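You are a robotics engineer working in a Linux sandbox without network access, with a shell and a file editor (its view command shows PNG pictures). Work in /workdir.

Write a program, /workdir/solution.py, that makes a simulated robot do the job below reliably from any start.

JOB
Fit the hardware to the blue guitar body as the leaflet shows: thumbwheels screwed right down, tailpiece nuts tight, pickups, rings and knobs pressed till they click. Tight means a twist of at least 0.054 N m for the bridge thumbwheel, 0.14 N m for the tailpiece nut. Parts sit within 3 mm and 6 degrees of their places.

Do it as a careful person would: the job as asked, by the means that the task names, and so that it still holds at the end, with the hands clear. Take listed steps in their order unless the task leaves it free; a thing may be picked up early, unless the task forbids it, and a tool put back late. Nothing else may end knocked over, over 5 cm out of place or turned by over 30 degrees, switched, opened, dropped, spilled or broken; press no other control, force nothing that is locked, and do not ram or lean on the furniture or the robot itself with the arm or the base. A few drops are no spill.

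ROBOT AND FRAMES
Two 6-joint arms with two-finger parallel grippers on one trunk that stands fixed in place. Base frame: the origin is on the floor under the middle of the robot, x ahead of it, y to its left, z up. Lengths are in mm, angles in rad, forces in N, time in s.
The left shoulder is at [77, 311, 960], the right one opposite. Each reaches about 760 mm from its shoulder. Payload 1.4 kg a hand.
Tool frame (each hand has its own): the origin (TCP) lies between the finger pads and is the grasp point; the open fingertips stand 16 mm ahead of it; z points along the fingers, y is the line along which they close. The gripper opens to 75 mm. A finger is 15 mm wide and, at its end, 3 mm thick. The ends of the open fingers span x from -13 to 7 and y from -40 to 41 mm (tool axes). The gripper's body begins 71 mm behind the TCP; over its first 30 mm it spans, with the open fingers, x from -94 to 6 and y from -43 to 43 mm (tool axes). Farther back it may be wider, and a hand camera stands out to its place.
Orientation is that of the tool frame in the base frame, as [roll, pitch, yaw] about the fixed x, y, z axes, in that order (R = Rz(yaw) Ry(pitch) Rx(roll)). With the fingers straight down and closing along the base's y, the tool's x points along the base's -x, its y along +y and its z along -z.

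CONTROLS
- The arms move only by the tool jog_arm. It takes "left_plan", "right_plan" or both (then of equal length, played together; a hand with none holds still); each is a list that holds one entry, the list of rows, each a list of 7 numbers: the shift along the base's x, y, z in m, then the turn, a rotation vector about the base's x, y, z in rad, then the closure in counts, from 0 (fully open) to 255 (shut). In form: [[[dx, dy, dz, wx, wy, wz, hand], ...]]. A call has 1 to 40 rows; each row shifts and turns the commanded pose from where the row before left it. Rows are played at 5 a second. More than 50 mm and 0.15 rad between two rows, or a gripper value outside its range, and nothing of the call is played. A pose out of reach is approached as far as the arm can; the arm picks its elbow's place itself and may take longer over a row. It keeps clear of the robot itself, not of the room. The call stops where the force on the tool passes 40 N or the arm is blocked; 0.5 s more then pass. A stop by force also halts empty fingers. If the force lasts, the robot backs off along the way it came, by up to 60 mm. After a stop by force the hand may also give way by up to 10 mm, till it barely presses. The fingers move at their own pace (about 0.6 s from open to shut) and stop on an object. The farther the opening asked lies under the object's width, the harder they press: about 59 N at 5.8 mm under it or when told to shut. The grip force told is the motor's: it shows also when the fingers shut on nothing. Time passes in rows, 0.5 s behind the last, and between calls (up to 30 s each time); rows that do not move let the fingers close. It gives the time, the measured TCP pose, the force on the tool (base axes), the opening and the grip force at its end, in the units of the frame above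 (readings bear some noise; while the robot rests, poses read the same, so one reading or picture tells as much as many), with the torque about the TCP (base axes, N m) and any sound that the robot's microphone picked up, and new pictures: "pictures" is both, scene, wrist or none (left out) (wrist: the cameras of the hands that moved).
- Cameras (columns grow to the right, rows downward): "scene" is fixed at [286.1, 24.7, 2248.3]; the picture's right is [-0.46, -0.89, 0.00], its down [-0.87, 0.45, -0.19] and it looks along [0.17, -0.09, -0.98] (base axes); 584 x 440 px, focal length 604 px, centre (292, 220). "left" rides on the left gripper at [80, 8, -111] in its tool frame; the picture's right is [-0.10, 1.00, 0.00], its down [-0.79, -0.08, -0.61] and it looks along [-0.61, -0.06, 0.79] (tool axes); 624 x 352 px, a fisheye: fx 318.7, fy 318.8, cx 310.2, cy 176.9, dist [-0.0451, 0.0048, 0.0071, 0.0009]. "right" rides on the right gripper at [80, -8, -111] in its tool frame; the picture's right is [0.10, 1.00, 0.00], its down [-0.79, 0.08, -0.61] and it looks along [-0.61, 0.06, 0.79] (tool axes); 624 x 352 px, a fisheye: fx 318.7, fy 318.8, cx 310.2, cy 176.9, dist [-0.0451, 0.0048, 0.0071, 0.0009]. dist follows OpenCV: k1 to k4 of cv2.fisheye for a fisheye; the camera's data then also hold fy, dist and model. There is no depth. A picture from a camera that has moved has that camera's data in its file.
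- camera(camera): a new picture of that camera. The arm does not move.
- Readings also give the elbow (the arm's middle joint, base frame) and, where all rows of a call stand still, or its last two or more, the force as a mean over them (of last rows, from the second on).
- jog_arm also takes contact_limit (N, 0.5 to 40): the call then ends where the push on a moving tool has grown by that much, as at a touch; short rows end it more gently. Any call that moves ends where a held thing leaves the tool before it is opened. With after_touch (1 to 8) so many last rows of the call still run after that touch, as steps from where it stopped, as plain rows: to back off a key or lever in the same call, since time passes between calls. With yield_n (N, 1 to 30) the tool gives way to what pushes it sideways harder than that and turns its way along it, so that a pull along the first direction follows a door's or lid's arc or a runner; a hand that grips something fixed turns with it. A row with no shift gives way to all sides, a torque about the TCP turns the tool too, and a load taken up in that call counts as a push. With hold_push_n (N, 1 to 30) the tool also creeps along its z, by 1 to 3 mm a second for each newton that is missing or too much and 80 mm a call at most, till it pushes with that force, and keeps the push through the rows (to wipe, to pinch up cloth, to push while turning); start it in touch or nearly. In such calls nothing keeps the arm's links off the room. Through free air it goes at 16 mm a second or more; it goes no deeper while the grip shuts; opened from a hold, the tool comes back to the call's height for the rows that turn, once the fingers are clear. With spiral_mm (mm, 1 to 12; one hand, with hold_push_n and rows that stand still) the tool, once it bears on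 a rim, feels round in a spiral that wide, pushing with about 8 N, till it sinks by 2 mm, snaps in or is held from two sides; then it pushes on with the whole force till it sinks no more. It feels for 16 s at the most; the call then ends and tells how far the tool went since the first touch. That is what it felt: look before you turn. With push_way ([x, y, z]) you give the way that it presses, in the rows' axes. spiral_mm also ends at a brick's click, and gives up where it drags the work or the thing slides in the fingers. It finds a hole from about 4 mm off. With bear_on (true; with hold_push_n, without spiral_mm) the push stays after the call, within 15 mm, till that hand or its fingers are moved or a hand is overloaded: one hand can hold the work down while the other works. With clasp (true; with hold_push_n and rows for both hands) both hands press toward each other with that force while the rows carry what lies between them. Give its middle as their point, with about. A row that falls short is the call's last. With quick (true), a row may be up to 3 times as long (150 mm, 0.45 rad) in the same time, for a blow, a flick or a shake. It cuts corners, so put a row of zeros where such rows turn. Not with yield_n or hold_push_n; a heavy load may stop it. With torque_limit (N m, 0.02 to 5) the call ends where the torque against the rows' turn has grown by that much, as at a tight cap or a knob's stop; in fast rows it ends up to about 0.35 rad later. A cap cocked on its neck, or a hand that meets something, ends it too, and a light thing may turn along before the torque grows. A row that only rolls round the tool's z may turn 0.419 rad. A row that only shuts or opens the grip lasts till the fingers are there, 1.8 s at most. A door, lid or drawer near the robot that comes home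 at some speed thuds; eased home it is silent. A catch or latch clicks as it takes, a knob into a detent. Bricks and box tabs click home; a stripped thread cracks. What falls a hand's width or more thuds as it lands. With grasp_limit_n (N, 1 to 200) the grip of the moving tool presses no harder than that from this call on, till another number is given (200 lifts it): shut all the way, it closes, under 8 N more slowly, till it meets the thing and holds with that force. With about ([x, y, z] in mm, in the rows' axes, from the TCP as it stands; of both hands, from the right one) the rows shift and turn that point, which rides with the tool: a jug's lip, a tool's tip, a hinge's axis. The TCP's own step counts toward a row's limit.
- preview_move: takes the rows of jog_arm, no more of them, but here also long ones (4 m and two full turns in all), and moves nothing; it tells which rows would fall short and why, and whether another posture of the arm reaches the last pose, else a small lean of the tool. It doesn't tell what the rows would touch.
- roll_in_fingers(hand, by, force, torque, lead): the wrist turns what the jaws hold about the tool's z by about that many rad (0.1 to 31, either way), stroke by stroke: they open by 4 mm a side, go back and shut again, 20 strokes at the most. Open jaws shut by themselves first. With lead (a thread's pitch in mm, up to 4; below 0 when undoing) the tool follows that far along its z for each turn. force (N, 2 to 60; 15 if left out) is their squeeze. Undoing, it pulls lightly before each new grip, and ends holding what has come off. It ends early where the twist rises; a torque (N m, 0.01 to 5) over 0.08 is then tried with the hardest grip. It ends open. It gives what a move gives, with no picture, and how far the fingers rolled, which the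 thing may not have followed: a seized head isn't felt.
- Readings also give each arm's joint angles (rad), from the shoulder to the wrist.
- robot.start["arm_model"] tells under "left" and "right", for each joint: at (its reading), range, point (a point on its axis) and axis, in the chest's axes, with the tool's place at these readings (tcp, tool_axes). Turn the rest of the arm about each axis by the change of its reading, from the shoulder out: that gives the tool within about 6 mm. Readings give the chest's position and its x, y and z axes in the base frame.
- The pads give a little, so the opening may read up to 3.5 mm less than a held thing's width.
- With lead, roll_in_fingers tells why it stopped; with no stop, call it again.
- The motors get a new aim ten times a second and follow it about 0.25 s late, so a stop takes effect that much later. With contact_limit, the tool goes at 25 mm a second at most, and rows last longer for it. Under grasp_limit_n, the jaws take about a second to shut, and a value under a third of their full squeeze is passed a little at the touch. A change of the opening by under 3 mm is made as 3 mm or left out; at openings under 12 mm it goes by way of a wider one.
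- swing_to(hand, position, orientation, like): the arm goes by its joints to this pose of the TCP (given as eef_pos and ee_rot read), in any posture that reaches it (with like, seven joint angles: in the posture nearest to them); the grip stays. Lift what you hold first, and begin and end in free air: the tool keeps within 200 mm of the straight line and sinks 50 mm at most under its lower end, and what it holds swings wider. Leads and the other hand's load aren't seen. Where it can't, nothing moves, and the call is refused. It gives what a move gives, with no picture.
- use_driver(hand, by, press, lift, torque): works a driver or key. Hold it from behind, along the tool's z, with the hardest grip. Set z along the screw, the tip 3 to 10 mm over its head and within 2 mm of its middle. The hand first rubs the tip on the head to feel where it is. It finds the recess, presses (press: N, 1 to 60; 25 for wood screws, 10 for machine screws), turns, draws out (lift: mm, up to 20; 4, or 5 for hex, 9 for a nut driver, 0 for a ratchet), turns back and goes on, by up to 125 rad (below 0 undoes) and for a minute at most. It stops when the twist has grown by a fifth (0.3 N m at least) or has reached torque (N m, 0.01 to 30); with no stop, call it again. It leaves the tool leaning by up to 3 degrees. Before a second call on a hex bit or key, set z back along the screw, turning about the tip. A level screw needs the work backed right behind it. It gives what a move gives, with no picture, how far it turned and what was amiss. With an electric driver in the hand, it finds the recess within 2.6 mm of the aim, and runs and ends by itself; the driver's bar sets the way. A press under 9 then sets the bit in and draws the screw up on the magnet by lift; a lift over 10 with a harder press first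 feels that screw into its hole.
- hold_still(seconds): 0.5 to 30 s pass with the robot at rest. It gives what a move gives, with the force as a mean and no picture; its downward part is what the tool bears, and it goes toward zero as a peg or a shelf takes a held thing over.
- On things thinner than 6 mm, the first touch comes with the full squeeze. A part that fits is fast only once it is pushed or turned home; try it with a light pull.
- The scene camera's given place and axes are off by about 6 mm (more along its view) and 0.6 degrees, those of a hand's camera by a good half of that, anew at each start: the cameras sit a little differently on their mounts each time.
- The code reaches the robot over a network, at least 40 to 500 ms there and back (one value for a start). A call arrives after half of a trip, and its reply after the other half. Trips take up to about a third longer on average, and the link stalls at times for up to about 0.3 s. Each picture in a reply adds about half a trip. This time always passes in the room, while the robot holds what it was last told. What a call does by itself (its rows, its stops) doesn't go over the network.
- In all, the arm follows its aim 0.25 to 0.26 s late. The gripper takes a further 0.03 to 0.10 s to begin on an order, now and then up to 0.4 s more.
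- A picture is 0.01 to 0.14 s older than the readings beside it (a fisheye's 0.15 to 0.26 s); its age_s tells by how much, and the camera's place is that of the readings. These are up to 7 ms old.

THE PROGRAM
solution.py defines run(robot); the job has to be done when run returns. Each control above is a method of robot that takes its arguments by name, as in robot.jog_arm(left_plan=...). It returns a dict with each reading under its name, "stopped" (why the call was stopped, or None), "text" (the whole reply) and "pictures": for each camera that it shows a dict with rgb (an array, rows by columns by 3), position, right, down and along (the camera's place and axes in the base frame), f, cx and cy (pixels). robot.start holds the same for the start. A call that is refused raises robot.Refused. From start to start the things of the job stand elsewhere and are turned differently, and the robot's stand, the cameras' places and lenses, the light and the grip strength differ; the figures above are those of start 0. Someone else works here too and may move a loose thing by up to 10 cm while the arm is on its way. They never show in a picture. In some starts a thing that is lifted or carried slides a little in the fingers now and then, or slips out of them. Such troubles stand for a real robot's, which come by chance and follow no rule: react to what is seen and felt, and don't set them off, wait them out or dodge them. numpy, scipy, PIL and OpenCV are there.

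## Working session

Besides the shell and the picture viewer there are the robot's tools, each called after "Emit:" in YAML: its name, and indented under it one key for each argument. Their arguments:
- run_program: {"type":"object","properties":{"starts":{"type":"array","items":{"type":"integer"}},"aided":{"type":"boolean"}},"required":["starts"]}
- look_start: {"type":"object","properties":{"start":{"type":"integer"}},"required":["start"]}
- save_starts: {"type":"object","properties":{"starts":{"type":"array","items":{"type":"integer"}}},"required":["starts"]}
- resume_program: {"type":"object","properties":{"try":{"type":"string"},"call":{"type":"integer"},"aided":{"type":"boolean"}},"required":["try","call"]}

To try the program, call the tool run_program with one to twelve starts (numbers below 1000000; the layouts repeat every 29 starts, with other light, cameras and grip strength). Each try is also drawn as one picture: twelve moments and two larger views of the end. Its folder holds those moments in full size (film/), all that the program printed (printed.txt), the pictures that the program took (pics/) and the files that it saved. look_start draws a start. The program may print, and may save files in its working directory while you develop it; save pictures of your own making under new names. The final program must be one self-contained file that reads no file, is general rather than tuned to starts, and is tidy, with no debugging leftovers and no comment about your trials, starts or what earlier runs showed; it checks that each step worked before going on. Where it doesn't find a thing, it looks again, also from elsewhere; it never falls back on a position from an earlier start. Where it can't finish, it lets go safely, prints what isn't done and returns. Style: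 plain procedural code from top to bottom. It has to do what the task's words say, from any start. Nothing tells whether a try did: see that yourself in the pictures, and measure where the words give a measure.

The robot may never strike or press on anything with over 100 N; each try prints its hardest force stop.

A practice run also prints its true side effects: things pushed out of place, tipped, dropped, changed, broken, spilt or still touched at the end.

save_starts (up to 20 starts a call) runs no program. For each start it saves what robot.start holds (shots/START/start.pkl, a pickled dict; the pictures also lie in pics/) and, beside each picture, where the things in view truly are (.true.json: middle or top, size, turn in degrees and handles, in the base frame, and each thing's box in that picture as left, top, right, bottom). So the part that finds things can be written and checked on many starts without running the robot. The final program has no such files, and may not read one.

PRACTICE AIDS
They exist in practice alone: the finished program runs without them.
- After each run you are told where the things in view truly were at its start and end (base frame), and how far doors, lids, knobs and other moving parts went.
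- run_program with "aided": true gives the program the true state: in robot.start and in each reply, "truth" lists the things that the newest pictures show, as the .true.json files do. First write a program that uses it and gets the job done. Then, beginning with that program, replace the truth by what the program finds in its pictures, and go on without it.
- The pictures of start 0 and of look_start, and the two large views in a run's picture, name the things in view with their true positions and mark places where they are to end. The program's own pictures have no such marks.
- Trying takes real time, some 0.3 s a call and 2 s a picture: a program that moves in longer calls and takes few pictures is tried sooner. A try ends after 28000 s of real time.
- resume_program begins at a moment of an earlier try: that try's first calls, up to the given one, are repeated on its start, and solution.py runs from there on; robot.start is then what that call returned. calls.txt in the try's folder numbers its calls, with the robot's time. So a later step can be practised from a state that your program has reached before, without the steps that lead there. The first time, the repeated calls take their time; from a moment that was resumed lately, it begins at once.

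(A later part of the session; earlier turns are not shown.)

Emit:
run_program:
  starts: [23,7,12,27,3,16,24,15]
  aided: true

```text
start 23: the program ran to its end; ended at 626 s after 376 calls; force stops 0; side effects: none; picture: runs/022_start23/film.png
truly, at the start (base frame, mm): saddle bridge middle [421.0, -483.0, 753.0], turned -92.0 degrees; stop tailpiece middle [423.0, -403.0, 753.0], turned -92.0 degrees; silver neck pickup middle [648.0, -477.0, 760.0], turned 102.0 degrees; pickup ring middle [532.0, -486.0, 750.0], turned -92.0 degrees; black bridge pickup middle [639.0, -409.0, 760.0], turned -92.0 degrees; pickup ring middle [534.0, -406.0, 750.0], turned -92.0 degrees; bridge thumbwheel middle [633.0, 276.0, 756.0], turned -90.0 degrees; tailpiece nut middle [579.0, 360.0, 747.0], turned -174.0 degrees; gold volume knob middle [485.0, 293.0, 754.0], turned -12.0 degrees; black tone knob middle [423.0, 276.0, 754.0], turned -90.0 degrees; bridge thumbwheel middle [633.0, 200.0, 756.0], turned -90.0 degrees; tailpiece nut middle [543.0, 165.0, 753.0], turned 14.0 degrees; gold volume knob middle [468.0, 173.0, 754.0], turned -14.0 degrees; black tone knob middle [423.0, 200.0, 754.0], turned -90.0 degrees; hand microphone middle [234.0, 369.0, 774.0], turned 94.0 degrees; cassette winder crank middle [240.0, 584.0, 792.0], turned to -0.0 degrees (shut 0.0, open 360.0)
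truly, at the end (base frame, mm): saddle bridge middle [421.0, -483.0, 753.0], turned -92.0 degrees; stop tailpiece middle [438.0, -6.0, 796.0], turned -60.0 degrees; silver neck pickup middle [648.0, -477.0, 760.0], turned 102.0 degrees; pickup ring middle [532.0, -486.0, 750.0], turned -92.0 degrees; black bridge pickup middle [639.0, -409.0, 760.0], turned -92.0 degrees; pickup ring middle [534.0, -406.0, 750.0], turned -92.0 degrees; bridge thumbwheel middle [494.0, -26.0, 791.0], turned -127.0 degrees; tailpiece nut middle [474.0, 16.0, 810.0], turned 145.0 degrees; gold volume knob middle [485.0, 293.0, 754.0], turned -12.0 degrees; black tone knob middle [423.0, 276.0, 754.0], turned -90.0 degrees; bridge thumbwheel middle [633.0, 200.0, 756.0], turned -90.0 degrees; gold volume knob middle [468.0, 173.0, 754.0], turned -14.0 degrees; black tone knob middle [423.0, 200.0, 754.0], turned -90.0 degrees; hand microphone middle [234.0, 369.0, 774.0], turned 94.0 degrees; cassette winder crank middle [240.0, 584.0, 792.0], turned to -0.0 degrees (shut 0.0, open 360.0); pickup tray middle [525.0, -446.0, 746.0], turned -92.0 degrees
truly, parts that move: cassette winder crank turns from 0 (shut) to 360 (open) degrees: -0 at the start, -0 to -0 on the way, -0 at the end

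start 7: the program ran to its end; ended at 226 s after 151 calls; force stops 0; side effects: build wheel is still touched; picture: runs/022_start7/film.png
truly, at the start (base frame, mm): saddle bridge middle [367.0, -383.0, 753.0], turned -92.0 degrees; stop tailpiece middle [369.0, -303.0, 753.0], turned -92.0 degrees; silver neck pickup middle [589.0, -408.0, 760.0], turned 81.0 degrees; pickup ring middle [478.0, -386.0, 750.0], turned -92.0 degrees; black bridge pickup middle [585.0, -308.0, 760.0], turned -92.0 degrees; pickup ring middle [480.0, -306.0, 750.0], turned -92.0 degrees; bridge thumbwheel middle [583.0, 376.0, 756.0], turned -90.0 degrees; tailpiece nut middle [510.0, 394.0, 753.0], turned 52.0 degrees; gold volume knob middle [437.0, 406.0, 754.0], turned -91.0 degrees; black tone knob middle [336.0, 390.0, 754.0], turned 48.0 degrees; bridge thumbwheel middle [583.0, 300.0, 756.0], turned -90.0 degrees; tailpiece nut middle [529.0, 263.0, 753.0], turned -129.0 degrees; gold volume knob middle [443.0, 300.0, 754.0], turned -90.0 degrees; black tone knob middle [373.0, 300.0, 754.0], turned -90.0 degrees; hand microphone middle [184.0, 469.0, 774.0], turned 94.0 degrees; cassette winder crank middle [190.0, 684.0, 792.0], turned to -0.0 degrees (shut 0.0, open 360.0)
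truly, at the end (base frame, mm): saddle bridge middle [367.0, -383.0, 753.0], turned -92.0 degrees; stop tailpiece middle [388.0, 94.0, 796.0], turned -60.0 degrees; silver neck pickup middle [589.0, -408.0, 760.0], turned 81.0 degrees; pickup ring middle [478.0, -386.0, 750.0], turned -92.0 degrees; black bridge pickup middle [585.0, -308.0, 760.0], turned -92.0 degrees; pickup ring middle [480.0, -306.0, 750.0], turned -92.0 degrees; bridge thumbwheel middle [443.0, 72.0, 794.0], turned -120.0 degrees; tailpiece nut middle [510.0, 394.0, 753.0], turned 52.0 degrees; gold volume knob middle [437.0, 406.0, 754.0], turned -91.0 degrees; black tone knob middle [336.0, 390.0, 754.0], turned 47.0 degrees; bridge thumbwheel middle [583.0, 300.0, 756.0], turned -90.0 degrees; tailpiece nut middle [529.0, 263.0, 753.0], turned -129.0 degrees; gold volume knob middle [443.0, 300.0, 754.0], turned -90.0 degrees; black tone knob middle [373.0, 300.0, 754.0], turned -90.0 degrees; blue guitar body middle [442.0, -1.0, 777.0], turned -61.0 degrees; pickup tray middle [471.0, -345.0, 746.0], turned -92.0 degrees
truly, parts that move: cassette winder crank turns from 0 (shut) to 360 (open) degrees: -0 at the start, -0 to -0 on the way, -0 at the end
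Traceback (most recent call last):
  File "solution.py", line 1182, in run
    last=h;r=fit(world,kind,place);print('DONE',kind,r);checkpoint(world,'s%d'%n)
             ~~~^^^^^^^^^^^^^^^^^^
  File "solution.py", line 1164, in fit
    if 'twist' in K: ok=screw_down(arm,kind,place);let_go(arm);height_on_body(arm,kind,place,K['home'])
                        ~~~~~~~~~~^^^^^^^^^^^^^^^^
  File "solution.py", line 1020, in screw_down
    reply = play(arm, sweep(1, -1), torque_limit=0.14)
  File "solution.py", line 268, in play
    reply = take_reply(arm, arm['world']['robot'].jog_arm(**plan, pictures=pictures, **options))
                            ~~~~~~~~~~~~~~~~~~~~~~~~~~~~~^^^^^^^^^^^^^^^^^^^^^^^^^^^^^^^^^^^^^^
Refused: row 23 steps farther than a row can; nothing moved

start 12: the program ran to its end; ended at 247 s after 141 calls; force stops 0; side effects: build wheel is still touched; picture: runs/022_start12/film.png
truly, at the start (base frame, mm): saddle bridge middle [381.0, -319.0, 753.0], turned -91.0 degrees; stop tailpiece middle [382.0, -239.0, 753.0], turned -91.0 degrees; silver neck pickup middle [597.0, -324.0, 760.0], turned -91.0 degrees; pickup ring middle [492.0, -321.0, 750.0], turned -91.0 degrees; black bridge pickup middle [598.0, -244.0, 760.0], turned -91.0 degrees; pickup ring middle [493.0, -241.0, 750.0], turned -91.0 degrees; bridge thumbwheel middle [583.0, 426.0, 756.0], turned -90.0 degrees; tailpiece nut middle [546.0, 452.0, 753.0], turned -7.0 degrees; gold volume knob middle [441.0, 458.0, 754.0], turned -91.0 degrees; black tone knob middle [334.0, 438.0, 754.0], turned 42.0 degrees; bridge thumbwheel middle [583.0, 350.0, 756.0], turned -90.0 degrees; tailpiece nut middle [533.0, 320.0, 753.0], turned -134.0 degrees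; gold volume knob middle [446.0, 332.0, 754.0], turned -28.0 degrees; black tone knob middle [373.0, 350.0, 754.0], turned -90.0 degrees; hand microphone middle [184.0, 519.0, 774.0], turned 94.0 degrees; cassette winder crank middle [190.0, 734.0, 792.0], turned to -0.0 degrees (shut 0.0, open 360.0)
truly, at the end (base frame, mm): saddle bridge middle [381.0, -319.0, 753.0], turned -91.0 degrees; stop tailpiece middle [380.0, 145.0, 796.0], turned -59.0 degrees; silver neck pickup middle [597.0, -324.0, 760.0], turned -91.0 degrees; pickup ring middle [492.0, -321.0, 750.0], turned -91.0 degrees; black bridge pickup middle [598.0, -244.0, 760.0], turned -91.0 degrees; pickup ring middle [493.0, -241.0, 750.0], turned -91.0 degrees; bridge thumbwheel middle [437.0, 126.0, 793.0], turned -115.0 degrees; tailpiece nut middle [546.0, 452.0, 753.0], turned -7.0 degrees; gold volume knob middle [441.0, 458.0, 754.0], turned -91.0 degrees; black tone knob middle [334.0, 438.0, 754.0], turned 42.0 degrees; bridge thumbwheel middle [583.0, 350.0, 756.0], turned -90.0 degrees; tailpiece nut middle [533.0, 320.0, 753.0], turned -134.0 degrees; gold volume knob middle [446.0, 332.0, 754.0], turned -28.0 degrees; black tone knob middle [373.0, 350.0, 754.0], turned -90.0 degrees; blue guitar body middle [438.0, 52.0, 777.0], turned -59.0 degrees; knob tray middle [478.0, 388.0, 749.0], turned -90.0 degrees
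truly, parts that move: cassette winder crank turns from 0 (shut) to 360 (open) degrees: -0 at the start, -0 to -0 on the way, -0 at the end
Traceback (most recent call last):
  File "solution.py", line 1182, in run
    last=h;r=fit(world,kind,place);print('DONE',kind,r);checkpoint(world,'s%d'%n)
             ~~~^^^^^^^^^^^^^^^^^^
  File "solution.py", line 1164, in fit
    if 'twist' in K: ok=screw_down(arm,kind,place);let_go(arm);height_on_body(arm,kind,place,K['home'])
                        ~~~~~~~~~~^^^^^^^^^^^^^^^^
  File "solution.py", line 1020, in screw_down
    reply = play(arm, sweep(1, -1), torque_limit=0.14)
  File "solution.py", line 268, in play
    reply = take_reply(arm, arm['world']['robot'].jog_arm(**plan, pictures=pictures, **options))
                            ~~~~~~~~~~~~~~~~~~~~~~~~~~~~~^^^^^^^^^^^^^^^^^^^^^^^^^^^^^^^^^^^^^^
Refused: row 23 steps farther than a row can; nothing moved

start 27: the program ran to its end; ended at 273 s after 114 calls; force stops 0; side effects: none; picture: runs/022_start27/film.png
truly, at the start (base frame, mm): saddle bridge middle [356.0, -430.0, 753.0], turned -92.0 degrees; stop tailpiece middle [359.0, -351.0, 753.0], turned -92.0 degrees; silver neck pickup middle [572.0, -439.0, 760.0], turned -92.0 degrees; pickup ring middle [467.0, -435.0, 750.0], turned -92.0 degrees; black bridge pickup middle [588.0, -365.0, 760.0], turned -8.0 degrees; pickup ring middle [470.0, -355.0, 750.0], turned -92.0 degrees; bridge thumbwheel middle [583.0, 326.0, 756.0], turned -90.0 degrees; tailpiece nut middle [526.0, 409.0, 747.0], turned 13.0 degrees; gold volume knob middle [432.0, 343.0, 754.0], turned -102.0 degrees; black tone knob middle [403.0, 408.0, 748.0], turned -129.0 degrees; bridge thumbwheel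 middle [583.0, 250.0, 756.0], turned -90.0 degrees; tailpiece nut middle [513.0, 250.0, 753.0], turned -90.0 degrees; gold volume knob middle [454.0, 227.0, 754.0], turned 155.0 degrees; black tone knob middle [366.0, 221.0, 754.0], turned -176.0 degrees; hand microphone middle [183.0, 419.0, 774.0], turned 94.0 degrees; cassette winder crank middle [190.0, 634.0, 792.0], turned to -0.0 degrees (shut 0.0, open 360.0)
truly, at the end (base frame, mm): saddle bridge middle [356.0, -430.0, 753.0], turned -92.0 degrees; stop tailpiece middle [359.0, -351.0, 753.0], turned -92.0 degrees; silver neck pickup middle [572.0, -439.0, 760.0], turned -92.0 degrees; pickup ring middle [467.0, -435.0, 750.0], turned -92.0 degrees; black bridge pickup middle [588.0, -365.0, 760.0], turned -8.0 degrees; pickup ring middle [470.0, -355.0, 750.0], turned -92.0 degrees; bridge thumbwheel middle [583.0, 326.0, 756.0], turned -90.0 degrees; tailpiece nut middle [526.0, 409.0, 747.0], turned 13.0 degrees; gold volume knob middle [432.0, 343.0, 754.0], turned -102.0 degrees; black tone knob middle [403.0, 408.0, 748.0], turned -129.0 degrees; bridge thumbwheel middle [583.0, 250.0, 756.0], turned -90.0 degrees; tailpiece nut middle [513.0, 250.0, 753.0], turned -90.0 degrees; gold volume knob middle [454.0, 227.0, 754.0], turned 155.0 degrees; black tone knob middle [366.0, 221.0, 754.0], turned -176.0 degrees; hand microphone middle [183.0, 419.0, 774.0], turned 94.0 degrees; pickup tray middle [460.0, -394.0, 746.0], turned -92.0 degrees
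truly, parts that move: cassette winder crank turns from 0 (shut) to 360 (open) degrees: -0 at the start, -0 to -0 on the way, -0 at the end

start 3: the program ran to its end; ended at 681 s after 416 calls; force stops 0; side effects: none; picture: runs/022_start3/film.png
truly, at the start (base frame, mm): saddle bridge middle [452.0, -333.0, 753.0], turned -90.0 degrees; stop tailpiece middle [452.0, -253.0, 753.0], turned -90.0 degrees; silver neck pickup middle [668.0, -334.0, 760.0], turned -90.0 degrees; pickup ring middle [563.0, -333.0, 750.0], turned -90.0 degrees; black bridge pickup middle [668.0, -254.0, 760.0], turned -90.0 degrees; pickup ring middle [563.0, -253.0, 750.0], turned -90.0 degrees; bridge thumbwheel middle [633.0, 426.0, 756.0], turned -90.0 degrees; tailpiece nut middle [497.0, 517.0, 747.0], turned 59.0 degrees; gold volume knob middle [473.0, 447.0, 754.0], turned -56.0 degrees; black tone knob middle [439.0, 507.0, 748.0], turned 22.0 degrees; bridge thumbwheel middle [633.0, 350.0, 756.0], turned -90.0 degrees; tailpiece nut middle [569.0, 336.0, 753.0], turned -91.0 degrees; gold volume knob middle [510.0, 360.0, 754.0], turned -22.0 degrees; black tone knob middle [383.0, 344.0, 754.0], turned 10.0 degrees; hand microphone middle [233.0, 519.0, 774.0], turned 94.0 degrees; pick dish middle [30.0, 520.0, 765.0], turned 90.0 degrees
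truly, at the end (base frame, mm): saddle bridge middle [452.0, -333.0, 753.0], turned -90.0 degrees; stop tailpiece middle [452.0, -253.0, 753.0], turned -90.0 degrees; silver neck pickup middle [534.0, -17.0, 783.0], turned -59.0 degrees; pickup ring middle [484.0, 64.0, 790.0], turned -60.0 degrees; black bridge pickup middle [484.0, 64.0, 783.0], turned -59.0 degrees; pickup ring middle [533.0, -17.0, 790.0], turned -59.0 degrees; bridge thumbwheel middle [633.0, 426.0, 756.0], turned -90.0 degrees; tailpiece nut middle [497.0, 517.0, 747.0], turned 59.0 degrees; gold volume knob middle [390.0, 60.0, 795.0], turned -134.0 degrees; black tone knob middle [342.0, 148.0, 795.0], turned -97.0 degrees; bridge thumbwheel middle [633.0, 350.0, 756.0], turned -90.0 degrees; tailpiece nut middle [569.0, 336.0, 753.0], turned -91.0 degrees; gold volume knob middle [510.0, 360.0, 754.0], turned -22.0 degrees; black tone knob middle [383.0, 344.0, 754.0], turned 10.0 degrees; hand microphone middle [233.0, 519.0, 774.0], turned 94.0 degrees; knob tray middle [528.0, 388.0, 749.0], turned -90.0 degrees

start 16: the program ran to its end; ended at 474 s after 318 calls; force stops 0; side effects: none; picture: runs/022_start16/film.png
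truly, at the start (base frame, mm): saddle bridge middle [378.0, -383.0, 753.0], turned -91.0 degrees; stop tailpiece middle [379.0, -303.0, 753.0], turned -91.0 degrees; silver neck pickup middle [594.0, -386.0, 760.0], turned -91.0 degrees; pickup ring middle [489.0, -385.0, 750.0], turned -91.0 degrees; black bridge pickup middle [595.0, -306.0, 760.0], turned -91.0 degrees; pickup ring middle [490.0, -305.0, 750.0], turned -91.0 degrees; bridge thumbwheel middle [573.0, 384.0, 756.0], turned -88.0 degrees; tailpiece nut middle [475.0, 403.0, 753.0], turned 84.0 degrees; gold volume knob middle [433.0, 379.0, 754.0], turned -88.0 degrees; black tone knob middle [363.0, 523.0, 748.0], turned 154.0 degrees; bridge thumbwheel middle [576.0, 308.0, 756.0], turned -88.0 degrees; tailpiece nut middle [506.0, 306.0, 753.0], turned -88.0 degrees; gold volume knob middle [436.0, 303.0, 754.0], turned -88.0 degrees; black tone knob middle [366.0, 301.0, 754.0], turned -88.0 degrees; hand microphone middle [183.0, 469.0, 774.0], turned 94.0 degrees; cassette winder crank middle [190.0, 684.0, 792.0], turned to -0.0 degrees (shut 0.0, open 360.0)
truly, at the end (base frame, mm): saddle bridge middle [378.0, -383.0, 753.0], turned -91.0 degrees; stop tailpiece middle [379.0, -303.0, 753.0], turned -91.0 degrees; silver neck pickup middle [481.0, -70.0, 783.0], turned -60.0 degrees; pickup ring middle [432.0, 12.0, 790.0], turned -61.0 degrees; black bridge pickup middle [433.0, 12.0, 783.0], turned -60.0 degrees; pickup ring middle [481.0, -70.0, 790.0], turned -60.0 degrees; bridge thumbwheel middle [573.0, 384.0, 756.0], turned -88.0 degrees; tailpiece nut middle [475.0, 403.0, 753.0], turned 84.0 degrees; gold volume knob middle [338.0, 9.0, 795.0], turned -134.0 degrees;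 black tone knob middle [292.0, 98.0, 795.0], turned 24.0 degrees; bridge thumbwheel middle [576.0, 308.0, 756.0], turned -88.0 degrees; tailpiece nut middle [506.0, 306.0, 753.0], turned -88.0 degrees; gold volume knob middle [436.0, 303.0, 754.0], turned -88.0 degrees; black tone knob middle [366.0, 301.0, 754.0], turned -88.0 degrees; hand microphone middle [183.0, 469.0, 774.0], turned 94.0 degrees; knob tray middle [469.0, 343.0, 749.0], turned -88.0 degrees
truly, parts that move: cassette winder crank turns from 0 (shut) to 360 (open) degrees: -0 at the start, -0 to -0 on the way, -0 at the end

start 24: the program ran to its end; ended at 438 s after 320 calls; force stops 0; side effects: none; picture: runs/022_start24/film.png
truly, at the start (base frame, mm): saddle bridge middle [439.0, -326.0, 753.0], turned -90.0 degrees; stop tailpiece middle [440.0, -246.0, 753.0], turned -90.0 degrees; silver neck pickup middle [655.0, -328.0, 760.0], turned -90.0 degrees; pickup ring middle [550.0, -327.0, 750.0], turned -90.0 degrees; black bridge pickup middle [648.0, -259.0, 760.0], turned 83.0 degrees; pickup ring middle [551.0, -247.0, 750.0], turned -90.0 degrees; bridge thumbwheel middle [633.0, 426.0, 756.0], turned -90.0 degrees; tailpiece nut middle [537.0, 461.0, 753.0], turned 109.0 degrees; gold volume knob middle [500.0, 509.0, 748.0], turned 150.0 degrees; black tone knob middle [446.0, 446.0, 754.0], turned 179.0 degrees; bridge thumbwheel middle [633.0, 350.0, 756.0], turned -90.0 degrees; tailpiece nut middle [555.0, 314.0, 753.0], turned -58.0 degrees; gold volume knob middle [494.0, 332.0, 754.0], turned -162.0 degrees; black tone knob middle [403.0, 336.0, 754.0], turned -30.0 degrees; hand microphone middle [234.0, 519.0, 774.0], turned 94.0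 degrees; pick dish middle [30.0, 520.0, 765.0], turned 90.0 degrees
truly, at the end (base frame, mm): saddle bridge middle [439.0, -326.0, 753.0], turned -90.0 degrees; stop tailpiece middle [440.0, -246.0, 753.0], turned -90.0 degrees; silver neck pickup middle [534.0, -18.0, 783.0], turned -60.0 degrees; pickup ring middle [486.0, 64.0, 790.0], turned -60.0 degrees; black bridge pickup middle [486.0, 64.0, 783.0], turned 120.0 degrees; pickup ring middle [534.0, -18.0, 790.0], turned -60.0 degrees; bridge thumbwheel middle [633.0, 426.0, 756.0], turned -90.0 degrees; tailpiece nut middle [537.0, 461.0, 753.0], turned 109.0 degrees; gold volume knob middle [392.0, 61.0, 795.0], turned 27.0 degrees; black tone knob middle [345.0, 150.0, 795.0], turned 120.0 degrees; bridge thumbwheel middle [633.0, 350.0, 756.0], turned -90.0 degrees; tailpiece nut middle [555.0, 314.0, 753.0], turned -58.0 degrees; gold volume knob middle [494.0, 332.0, 754.0], turned -162.0 degrees; black tone knob middle [403.0, 336.0, 754.0], turned -30.0 degrees; knob tray middle [528.0, 388.0, 749.0], turned -90.0 degrees; pickup tray middle [543.0, -287.0, 746.0], turned -90.0 degrees

start 15: the program ran to its end; ended at 455 s after 314 calls; force stops 0; side effects: none; picture: runs/022_start15/film.png
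truly, at the start (base frame, mm): saddle bridge middle [373.0, -376.0, 753.0], turned -89.0 degrees; stop tailpiece middle [372.0, -296.0, 753.0], turned -89.0 degrees; silver neck pickup middle [589.0, -373.0, 760.0], turned -89.0 degrees; pickup ring middle [484.0, -374.0, 750.0], turned -89.0 degrees; black bridge pickup middle [592.0, -270.0, 760.0], turned -92.0 degrees; pickup ring middle [483.0, -294.0, 750.0], turned -89.0 degrees; bridge thumbwheel middle [583.0, 376.0, 756.0], turned -90.0 degrees; tailpiece nut middle [511.0, 396.0, 753.0], turned -98.0 degrees; gold volume knob middle [426.0, 372.0, 754.0], turned 179.0 degrees; black tone knob middle [337.0, 441.0, 748.0], turned -46.0 degrees; bridge thumbwheel middle [583.0, 300.0, 756.0], turned -90.0 degrees; tailpiece nut middle [513.0, 300.0, 753.0], turned -90.0 degrees; gold volume knob middle [394.0, 295.0, 754.0], turned 156.0 degrees; black tone knob middle [352.0, 299.0, 754.0], turned 90.0 degrees; hand microphone middle [184.0, 469.0, 774.0], turned 94.0 degrees; cassette winder crank middle [190.0, 684.0, 792.0], turned to -0.0 degrees (shut 0.0, open 360.0)
truly, at the end (base frame, mm): saddle bridge middle [373.0, -376.0, 753.0], turned -89.0 degrees; stop tailpiece middle [372.0, -296.0, 753.0], turned -89.0 degrees; silver neck pickup middle [477.0, -69.0, 783.0], turned -60.0 degrees; pickup ring middle [430.0, 14.0, 790.0], turned -61.0 degrees; black bridge pickup middle [430.0, 14.0, 783.0], turned -60.0 degrees; pickup ring middle [477.0, -69.0, 790.0], turned -60.0 degrees; bridge thumbwheel middle [583.0, 376.0, 756.0], turned -90.0 degrees; tailpiece nut middle [511.0, 396.0, 753.0], turned -97.0 degrees; gold volume knob middle [336.0, 12.0, 795.0], turned 132.0 degrees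; black tone knob middle [291.0, 101.0, 795.0], turned -178.0 degrees; bridge thumbwheel middle [583.0, 300.0, 756.0], turned -90.0 degrees; tailpiece nut middle [513.0, 300.0, 753.0], turned -90.0 degrees; gold volume knob middle [394.0, 295.0, 754.0], turned 156.0 degrees; black tone knob middle [352.0, 299.0, 754.0], turned 90.0 degrees; hand microphone middle [184.0, 469.0, 774.0], turned 94.0 degrees; pickup tray middle [475.0, -334.0, 746.0], turned -89.0 degrees
truly, parts that move: cassette winder crank turns from 0 (shut) to 360 (open) degrees: -0 at the start, -0 to -0 on the way, -0 at the end
```

```bash
cd /workdir; for s in 23 27; do echo == $s; grep -E "^(FETCH|ON|FAILED|STROKE|TIGHT|PUSH|PLAN|SEATED|DONE|NO|TAKE|BLOCK|BODY|pull)|>>|Error|swing" runs/022_start$s/log.txt | cut -c1-150 | head -70; done; for s in 3 24; do echo == $s; grep -E "^(FETCH|ON|FAILED|PUSH|SEATED|DONE|NO|TAKE|BLOCK|BODY|peck)|>>|Error|swing" runs/022_start$s/log.txt | sed -e 's/  */ /g' | cut -c1-175 | head -62; done | head -c 11000
```

```text
== 23
pull [612.09 -97.91 785.19   0.    -0.01   8.91]
pull [559.97 -99.62 785.18  -0.    -0.01  19.1 ]
pull [ 495.47 -100.9   785.17    0.01   -0.02   30.37]
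FETCH tailpiece [ 425.43 -401.15  746.  ] [[-2.  6. -0.]] 118.9
ON 0
SEATED tailpiece 0.8 [-0.44 -0.92  5.21  0.01 -0.26 -0.03] [([438.0, -6.0, 796.0], -60.0, 0, [789.0, 803.0])]
DONE tailpiece True
FETCH thumbwheel [638.74 276.82 753.  ] [[  0.  26.  -0.]
ON 0
SEATED thumbwheel 0.81 [-0.35  0.03  5.33 -0.02 -0.09 -0.02] [([494.0, -26.0, 793.0], -127.0, 0, [790.0, 796.0])]
PLAN 24.0 0.9000000000000006
STROKE 18.9 turned 0.29 [-0.09, -0.05, 0.07] [-8.2, 5.3, 0.0] 194.8
STROKE 19.2 turned 0.57 [0.0, -0.08, 0.04] [-8.6, 4.8, 0.1] 208.4
STROKE 19.7 turned 0.86 [0.0, -0.06, 0.05] [-8.7, 5.2, 0.8] 221.9
STROKE 19.7 turned 1.14 [0.09, -0.02, 0.08] [-8.0, 5.2, -1.0] 233.4
STROKE 20.0 turned 1.43 [0.0, 0.02, 0.05] [-8.4, 5.7, -0.1] 245.4
STROKE 19.7 turned 1.72 [0.0, -0.04, 0.06] [3.9, -3.4, -1.1] 256.7
STROKE 19.4 turned 2.00 [-0.03, -0.04, 0.05] [-9.8, 4.9, -0.5] 270.7
STROKE 19.2 turned 2.29 [0.08, 0.05, 0.07] [8.0, -5.3, 0.6] 282.1
STROKE 19.2 turned 2.58 [0.08, 0.11, 0.12] [-1.8, 0.3, 0.1] 293.6
STROKE 19.4 turned 2.86 [0.07, -0.01, 0.06] [-2.1, 0.8, -0.6] 304.1
   >> 316.3 stopped in row 7 (left hand): the torque grew by the amount asked; the commanded pose is now the measured one ['stopped in row 7 (left han
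STROKE 19.7 turned 2.99 [0.06, -0.05, -0.07] [0.2, 0.0, -0.4] 316.3
TIGHT [0.21 0.33 0.33] [-0.18, 0.09, 0.27] [([494.0, -26.0, 791.0], -127.0, 0, [788.0, 794.0])]
   >> 327.6 stopped in row 2 (left hand): the torque grew by the amount asked; the commanded pose is now the measured one ['stopped in row 2 (left han
STROKE 19.2 turned 3.04 [0.0, -0.01, -0.08] [-3.6, 3.0, -1.6] 327.6
TIGHT [0.29 0.32 0.39] [-0.23, 0.0, 0.33] [([494.0, -26.0, 791.0], -127.0, 0, [788.0, 794.0])]
SEATED thumbwheel 0.79 [ 0.08 -0.16  2.57  0.01  0.02 -0.  ] [([494.0, -26.0, 791.0], -127.0, 0, [788.0, 794.0])]
DONE thumbwheel True
FETCH nut [585.15 361.08 740.  ] [[ 0. 14.  0.]
ON 0
SEATED nut 0.73 [-0.52 -0.1  25.38  0.05  0.18  0.02] [([474.0, 17.0, 818.0], 151.0, 0, [810.0, 825.0])]
PLAN 12.0 1.3500000000000003
STROKE 17.6 turned 0.43 [0.09, 0.1, 0.05] [0.2, -1.0, 0.3] 379.4
STROKE 17.8 turned 0.85 [-0.02, -0.26, 0.04] [-6.3, 4.5, 0.0] 395.4
STROKE 17.8 turned 1.28 [0.0, -0.13, 0.08] [5.7, -4.0, 0.5] 412.9
STROKE 17.6 turned 1.71 [0.14, -0.02, 0.08] [-4.7, 2.1, 0.5] 428.9
STROKE 17.6 turned 2.14 [0.07, 0.13, 0.1] [2.8, -2.5, 2.3] 444.5
STROKE 17.8 turned 2.56 [0.14, -0.03, 0.05] [-7.7, 4.1, -0.3] 459.2
STROKE 17.8 turned 2.99 [0.07, -0.02, 0.07] [1.6, -1.8, 1.0] 475.6
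STROKE 17.6 turned 3.42 [0.12, -0.07, 0.05] [1.3, -0.4, 1.5] 491.6
STROKE 17.8 turned 3.85 [0.06, -0.09, 0.08] [-2.6, 2.2, -0.5] 506.9
STROKE 17.8 turned 4.27 [-0.03, -0.19, 0.03] [-2.8, -0.2, 0.1] 523.1
STROKE 17.8 turned 4.70 [-0.05, -0.26, 0.05] [-0.5, -0.7, 0.3] 538.6
STROKE 17.6 turned 5.13 [0.12, 0.07, 0.08] [0.1, 0.2, 0.6] 554.8
STROKE 17.8 turned 5.55 [0.11, 0.0, 0.07] [3.5, -3.1, 2.2] 571.6
STROKE 17.8 turned 5.98 [0.08, 0.1, 0.06] [1.3, -1.9, 1.4] 590.0
   >> 601.9 stopped in row 3 (left hand): the torque grew by the amount asked; the commanded pose is now the measured one ['stopped in row 3 (left han
STROKE 17.6 turned 6.03 [-0.2, -0.06, -0.2] [-5.8, 4.9, -0.6] 601.9
TIGHT [0.19 0.36 0.38] [-0.23, -0.14, 0.33] [([474.0, 16.0, 810.0], 143.0, 0, [803.0, 818.0])]
   >> 611.6 stopped in row 3 (left hand): the torque grew by the amount asked; the commanded pose is now the measured one ['stopped in row 3 (left han
STROKE 17.3 turned 6.08 [-0.06, -0.01, -0.34] [-5.5, 4.1, -0.1] 611.6
TIGHT [0.1  0.22 0.33] [-0.06, -0.08, 0.32] [([474.0, 16.0, 810.0], 145.0, 0, [803.0, 818.0])]
SEATED nut 0.81 [-0.22 -0.18 17.88  0.04  0.21  0.  ] [([474.0, 16.0, 810.0], 145.0, 0, [803.0, 818.0])]
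DONE nut True
== 27
pull [708.     8.   785.3    0.     0.   114.01]
pull [708.     8.   785.3    0.     0.   114.01]
pull [708.     8.   785.3    0.     0.   114.01]
FETCH tailpiece [1087.3   -97.99  746.  ] [] 121.5
DONE tailpiece False
FETCH thumbwheel [ 377.72 -168.71  753.  ] [[-60.  40.   0.]
TAKE FAILED
FETCH thumbwheel [ 377.72 -168.71  753.  ] [[-60.  40.   0.]
TAKE FAILED
FETCH thumbwheel [ 377.72 -168.71  753.  ] [[-60.  40.   0.]
TAKE FAILED
FETCH thumbwheel [ 377.72 -168.71  753.  ] [[-60.  40.   0.]
TAKE FAILED
DONE thumbwheel False
FETCH nut [ 325.08 -254.55  740.  ] [[-90.  36.   0.]
TAKE FAILED
FETCH nut [ 325.08 -254.55  740.  ] [[-90.  36.   0.]
TAKE FAILED
FETCH nut [ 325.08 -254.55  740.  ] [[-90.  36.   0.]
TAKE FAILED
FETCH nut [ 325.08 -254.55  740.  ] [[-90.  36.   0.]
TAKE FAILED
DONE nut False
== 3
FETCH black pickup [ 662.88 -256.1 746. ] [[ 0. 34. 0.]] 149.3
peck 0.75 [ 0.51 -0.8 -9.88 0.25 0.02 -0.1 ] [ 12.7 0.14 32.05 0.28 -146.48 0.08] [([484.0, 63.0, 789.0], -59.0, 1, [774.0, 803.0])]
ON 0
SEATED black pickup 0.83 [ 0.68 -0.27 -14.16 -0.06 -0.26 -0.16] [([484.0, 64.0, 784.0], -59.0, 0, [770.0, 798.0])]
PUSH 27 22 12.1 [-0.93 0.74 -1.71 -0.05 0.19 0.11] [([485.0, 64.0, 784.0], -59.0, 0, [770.0, 798.0])]
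PUSH 27 22 16.1 [-1.65 0.27 -3.77 -0.14 0.34 0.22] [([485.0, 64.0, 784.0], -59.0, 0, [770.0, 798.0])]
 >> 209.3 None ['heard: snap']
PUSH 27 22 21.6 [-3.8 -0.69 -7.34 -0.36 0.95 0.34] [([484.0, 64.0, 783.0], -59.0, 0, [769.0, 797.0])]
SEATED black pickup 0.88 [ 0.11 0.02 -14.8 0.02 0.08 -0.14] [([484.0, 64.0, 783.0], -59.0, 0, [769.0, 797.0])]
DONE black pickup True
FETCH silver pickup [ 662.79 -336.1 746. ] [[ 0. 32. -0.]] 221.1
peck 0.61 [-0.93 -0.07 -0.9 0.08 0.5 0.17] [ 12.41 0.07 32.28 0.24 -148.38 0.06] [([531.0, -19.0, 798.0], -58.0, 1, [783.0, 813.0])]
peck 0.69 [-4.38 -0.44 -1.16 0. 0.97 -0.1 ] [ 12.38 0.08 32.42 0.21 -148.22 0.09] [([528.0, -21.0, 798.0], -59.0, 2, [783.0, 813.0])]
peck 0.67 [-3.02 0.33 -1.16 0.07 0.79 -0.15] [ 12.38 0.09 32.37 0.19 -148.15 0.14] [([529.0, -19.0, 798.0], -59.0, 2, [783.0, 813.0])]
peck 0.7 [-3.41 0.04 -1.26 0.07 0.84 0.12] [ 12.45 0.11 32.44 0.17 -147.91 0.17] [([529.0, -20.0, 798.0], -59.0, 2, [783.0, 813.0])]
peck 0.69 [-3.6 -0.2 -1.34 0.06 1.2 0.18] [ 12.45 0.13 32.49 0.14 -147.82 0.2 ] [([529.0, -20.0, 798.0], -59.0, 2, [783.0, 813.0])]
peck 0.69 [-1.9 1.48 -1.08 0.1 0.64 -0.28] [ 12.51 0.15 32.45 0.11 -147.59 0.22] [([529.0, -18.0, 798.0], -59.0, 1, [784.0, 813.0])]
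peck 0.67 [-2.37 -0.79 -1.03 0.11 0.61 0.07] [ 12.46 0.17 32.52 0.11 -147.59 0.23] [([530.0, -20.0, 798.0], -59.0, 1, [783.0, 813.0])]
peck 0.68 [-1.43 -0.11 -1.25 0.07 0.77 -0.11] [ 12.5 0.17 32.39 0.18 -147.47 0.22] [([530.0, -19.0, 798.0], -59.0, 2, [783.0, 813.0])]
peck 0.62 [ 1.44 -0.08 -12.52 -0.01 0.17 0.12] [ 12.67 0.17 32.16 0.25 -147.36 0.19] [([533.0, -17.0, 787.0], -59.0, 1, [772.0, 801.0])]
ON 8
SEATED silver pickup 0.65 [ 0.91 -0.49 -15.01 -0.12 -0.54 -0.13] [([533.0, -17.0, 784.0], -59.0, 0, [770.0, 798.0])]
PUSH 28 20 11.8 [-0.13 -0.09 -2. 0.07 -0.12 0.17] [([534.0, -17.0, 784.0], -59.0, 0, [770.0, 798.0])]
PUSH 28 20 16.8 [ 0.16 0.08 -3.35 0.02 -0.03 0.17] [([534.0, -17.0, 784.0], -59.0, 0, [770.0, 798.0])]
 >> 420.0 None ['heard: snap']
PUSH 28 20 22.2 [-1.18 -0.75 -6.12 -0.37 0.6 0.16] [([534.0, -17.0, 783.0], -59.0, 0, [769.0, 797.0])]
SEATED silver pickup 0.8 [ 0.14 -0.18 -15.48 -0.07 -0.1 -0.15] [([534.0, -17.0, 783.0], -59.0, 0, [769.0, 797.0])]
DONE silver pickup True
FETCH ring [ 557.8 -334.99 746. ] [[ 0. 22. -0.]] 431.7
peck 0.77 [-0.52 -0.25 2.45 0.11 0.62 -0.09] [ 2.16 0.11 18.72 0.01 -158.23 0.19] [([484.0, 64.0, 790.0], -59.0, 1, [786.0, 795.0])]
ON 0
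SEATED ring 0.89 [-0.1 0.01 2.36 0.06 -0.06 -0.29] [([484.0, 64.0, 790.0], -59.0, 0, [786.0, 794.0])]
PUSH 25 30 9.7 [-3.82 -1.18 -4.76 -0.57 0.76 0.15] [([484.0, 64.0, 791.0], -59.0, 3, [785.0, 797.0])]
PUSH 25 30 14.1 [-5. -2.07 -7.28 -0.72 1. 0.17] [([484.0, 64.0, 791.0], -59.0, 2, [785.0, 797.0])]
PUSH 25 30 19.3 [-6.69 -2.9 -9.46 -0.78 1.29 0.28] [([484.0, 64.0, 791.0], -59.0, 2, [785.0, 797.0])]
 >> 487.1 stopped in row 7 (right hand): the arm was blocked (hand on something outside); the commanded pose is now the measured one ['stopped in row 7 (right hand): the arm w
PUSH 25 30 1.8 [-3.49 -0.51 -2.48 -0.13 0.36 0.22] [([484.0, 64.0, 791.0], -59.0, 3, [785.0, 797.0])]
SEATED ring 0.81 [-0.14 -0.12 2.01 0.01 0.01 -0.84] [([484.0, 64.0, 790.0], -60.0, 0, [786.0, 794.0])]
DONE ring False
FETCH ring [ 557.88 -254.99 746. ] [[ 0. 20. 0.]] 496.1
peck 0.74 [-0.23 -0.13 2.13 0.37 0.32 -0.07] [ 2.65 0.13 17.15 0.3 -160.26 -0. ] [([533.0, -17.0, 790.0], -59.0, 1, [786.0, 795.0])]
ON 0
SEATED ring 0.83 [ 0.56 -0.21 2.01 0.03 -0.21 -0.17] [([534.0, -17.0, 790.0], -59.0, 0, [786.0, 794.0])]
PUSH 26 28 11.4 [ 0.15 -1.1 -2.53 -0.11 0.22 -0.11] [([534.0, -17.0, 791.0], -59.0, 3, [785.0, 797.0])]
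PUSH 26 28 16.9 [-0.93 -1.41 -4.2 -0.23 0.42 -0.09] [([534.0, -17.0, 791.0], -59.0, 2, [785.0, 797.0])]
PUSH 26 28 20.0 [-1.87 -1.95 -6.42 -0.51 0.92 -0.09] [([534.0, -17.0, 791.0], -59.0, 2, [785.0, 797.0])]
 >> 544.9 stopped in row 7 (right hand): the arm was blocked (hand on something outside); the commanded pose is now the measured one ['stopped in row 7 (right hand): the arm w
PUSH 26 28 3.8 [ 0.31 -0.57 -0.03 0.16 -0.18 -0.08] [([534.0, -17.0, 791.0], -59.0, 3, [785.0, 797.0])]
SEATED ring 0.72 [ 0.09 -0.28 1.88 0.07 0. -0.2 ] [([533.0, -17.0, 790.0], -59.0, 0, [786.0, 794.0])]
DONE ring False
FETCH black knob [434.65 505.13 740. ] [[90. 0. -0.]
peck 0.89 [-0.49 0.29 8.55 -0.01 -0.27 0.1 ] [ -1.78 -0. 21.54 -0. -179.04 -0.02] [([342.0, 148.0, 801.0], -98.0, 1, [793.0, 810.0])]
ON 0
SEATED black knob 0.9 [-0.25 0.04 2.96 0.05 0.02 0.02] [([342.0, 148.0, 796.0], -97.0, 0, [788.0, 804.0])]
 >> 602.2 None ['heard: snap']
PUSH 30 14 13.3 [-1.08 0.41 -1.7 0.27 0.21 0.01] [([342.0, 148.0, 795.0], -97.0, 0, [787.0, 803.0])]
SEATED black knob 0.9 [-0.33 -0.06 2.16 0.03 -0.03 0.02] [([342.0, 148.0, 795.0], -97.0, 0, [787.0, 803.0])]
DONE black knob True
FETCH gold knob [468.59 445.1 746. ] [[30. 0. -0.]
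TAKE FAILED
FETCH gold knob [403.54 397.17 746. ] [[30. 0. -0.]
peck 0.9 [-0.81 -0.01 5.17 0.04 0.15 0.03] [ 0.38 0.05 22.63 -0. -178.22 -0.04] [([389.0, 60.0, 798.0], -134.0, 1, [790.0, 806.0])]
== 24
FETCH black pickup [ 646.38 -255.46 746. ] [[-7. 30. 0.]] 121.4
peck 0.77 [ 0.15 -0.32 -13.98 0.16 0.35 -0.1 ] [ 12.77 0.13 32.61 0.21 -149.96 0.05] [([486.0, 64.0, 784.0], 120.0, 1, [770.0, 799.0])]
ON 0
SEATED black pickup 0.83 [ -0.36 -0.18 -13.88 -0.02 -0.08 0.1 ] [([486.0, 64.0, 784.0], 120.0, 0, [770.0, 798.0])]
PUSH 27 24 13.6 [-1.75 0.56 -1.42 -0.12 0.03 0.17] [([486.0, 64.0, 784.0], 120.0, 0, [770.0, 798.0])]
 >> 167.9 None ['heard: snap']
PUSH 27 24 17.8 [-2.86 0.85 -3.34 -0.06 0.47 0.3 ] [([486.0, 64.0, 783.0], 120.0, 0, [769.0, 797.0])]
SEATED black pickup 0.86 [ -0.17 -0.05 -14.86 0.02 -0.06 0.03] [([486.0, 64.0, 783.0], 120.0, 0, [769.0, 797.0])]
DONE black pickup True
FETCH silver pickup [ 653.05 -324.49 746. ] [[ 0. 32. -0.]] 177.5
peck 0.73 [ -0.88 0.02 -13.47 0.22 0.6 0.01] [ 14.53 0.05 30.07 0.33 -148.5 -0.07] [([534.0, -18.0, 785.0], -60.0, 1, [770.0, 799.0])]
ON 0
SEATED silver pickup 0.75 [ 0.78 -0.11 -14.98 -0.11 -0.48 0.06] [([534.0, -18.0, 784.0], -59.0, 0, [770.0, 798.0])]
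PUSH 28 22 12.9 [ 0.22 -0.39 -0.38 0.14 0.12 0.01] [([534.0, -18.0, 784.0], -60.0, 0, [770.0, 798.0])]
 >> 217.7 None ['heard: snap']
PUSH 28 22 18.4 [-0.44 -0.79 -2.81 -0.13 0.56 0.01] [([534.0, -18.0, 783.0], -60.0, 0, [769.0, 797.0])]
SEATED silver pickup 0.8 [ 0.51 -0.05 -15.66 -0.1 -0.26 0.1 ] [([534.0, -18.0, 783.0], -60.0, 0, [769.0, 797.0])]
DONE silver pickup True
FETCH ring [ 548.05 -322.99 746. ] [[ 0. 24. -0.]] 227.0
peck 0.75 [-0.24 -0.01 2.24 -0.07 0.28 -0.14] [ 2.27 0.11 19.52 0.18 -156.13 0.01] [([486.0, 64.0, 790.0], -60.0, 0, [786.0, 795.0])]
ON 0
SEATED ring 0.87 [-0.02 0.09 2.6 0.12 0.03 -0.2 ] [([486.0, 64.0, 790.0], -60.0, 0, [786.0, 794.0])]
PUSH 25 34 11.6 [-0.19 1.44 -1.62 0.1 -0.16 0.09] [([486.0, 64.0, 791.0], -59.0, 3, [785.0, 797.0])]
PUSH 25 34 16.1 [-0.91 1.35 -3.48 -0.03 0.15 0.21] [([486.0, 64.0, 791.0], -59.0, 3, [785.0, 797.0])]
PUSH 25 34 21.3 [-2.22 0.35 -5.17 -0.48 0.68 0.28] [([486.0, 64.0, 791.0], -59.0, 3, [785.0, 797.0])]
 >> 272.6 stopped in row 7 (right hand): the arm was blocked (hand on something outside); the commanded pose is now the measured one ['stopped in row 7 (right hand): the arm w
PUSH 25 34 0.6 [ 1.05 2.59 0.32 0.35 -0.52 0.19] [([486.0, 64.0, 791.0], -60.0, 3, [785.0, 797.0])]
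SEATED ring 0.79 [-0.28 0.01 2.2 -0.01 0.06 -0.06] [([486.0, 64.0, 790.0], -60.0, 0, [786.0, 794.0])]
DONE ring False
FETCH ring [ 549.44 -242.99 746. ] [[ 0. 22. 0.]] 280.2
peck 0.66 [-0.25 0.22 2.23 0.21 0.21 -0.32] [ 2.14 0.1 17.65 -0.12 -158.44 0.03] [([533.0, -18.0, 790.0], -60.0, 0, [786.0, 795.0])]
ON 0
SEATED ring 0.79 [-0.2 0.07 2.12 0.05 -0.27 -0.42] [([534.0, -18.0, 790.0], -60.0, 0, [786.0, 794.0])]
PUSH 26 30 12.6 [ 1.49 0.68 -1.21 0.33 -0.29 -0.1 ] [([534.0, -18.0, 791.0], -60.0, 3, [785.0, 797.0])]
PUSH 26 30 18.0 [ 0.85 0.35 -2.7 0.22 -0.09 -0.06] [([534.0, -18.0, 791.0], -60.0, 3, [785.0, 797.0])]
PUSH 26 30 22.0 [-0.74 -0.08 -4.36 0. 0.27 -0.02] [([534.0, -18.0, 791.0], -60.0, 3, [785.0, 797.0])]
 >> 320.2 stopped in row 7 (right hand): the arm was blocked (hand on something outside); the commanded pose is now the measured one ['stopped in row 7 (right hand): the arm w
PUSH 26 30 0.9 [ 2.39 1.73 0.69 0.5 -0.59 -0.14] [([534.0, -18.0, 791.0], -60.0, 3, [785.0, 797.0])]
SEATED ring 0.72 [-0.09 -0.13 1.93 0.02 -0.14 -0.36] [([534.0, -18.0, 790.0], -60.0, 0, [786.0, 794.0])]
DONE ring False
FETCH black knob [447.73 450.5 746. ] [[30. 0. -0.]
peck 0.73 [-0.88 0. 5.67 -0.06 0.09 -0.07] [ -1.31 -0. 23.08 0. -179. 0.11] [([345.0, 150.0, 798.0], 121.0, 1, [790.0, 807.0])]
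ON 0
SEATED black knob 0.76 [-0.13 -0.12 2.76 0.01 0.08 0.02] [([345.0, 150.0, 796.0], 120.0, 0, [788.0, 804.0])]
PUSH 30 14 10.8 [ 2.04 0.56 0.05 -0. -0.58 0.31] [([345.0, 150.0, 796.0], 120.0, 0, [788.0, 804.0])]
 >> 365.5 None ['heard: snap']
PUSH 30 14 15.1 [ 1.46 0.34 -1.43 0.27 -0.7 0.17] [([345.0, 150.0, 795.0], 120.0, 0, [787.0, 803.0])]
SEATED black knob 0.85 [-0.24 -0.17 1.9 0.01 0.04 0.02] [([345.0, 150.0, 795.0], 120.0, 0, [787.0, 803.0])]
DONE black knob True
FETCH gold knob [502.03 513.24 740. ] [[90. 2. -0.]
TAKE FAILED
FETCH gold knob [514.33 576.18 740. ] [[90. 22. -0.]
peck 0.63 [-1.19 0.12 6.17 -0.15 0.9 0.17] [ 5.11 -0.05 21.34 0. -158.09 0. ] [([391.0, 61.0, 798.0], 27.0, 1, [790.0, 807.0])]
ON 0
SEATED gold knob 0.92 [-0.09 0.38 3.52 0.05 0.06 -0.01] [([391.0, 61.0, 796.0], 27.0, 0, [788.0, 804.0])]
PUSH 30 14 13.1 [-0.32 1.77 -1.15 0.17 0.14 0.06] [([392.0, 61.0, 796.0], 27.0, 0, [788.0, 804.0])]
 >> 428.3 None ['heard: snap']
PUSH 30 14 18.2 [-0.86 1.89 -3.25 0.39 0.28 0.09] [([392.0, 61.0, 795.0], 27.0, 0, [787.0, 803.0])]
SEATED gold knob 0.94 [-0.06 0.21 2.46 0.08 0.12 -0. ] [([392.0, 61.0, 795.0], 27.0, 0, [787.0, 803.0])]
DONE gold knob True
```

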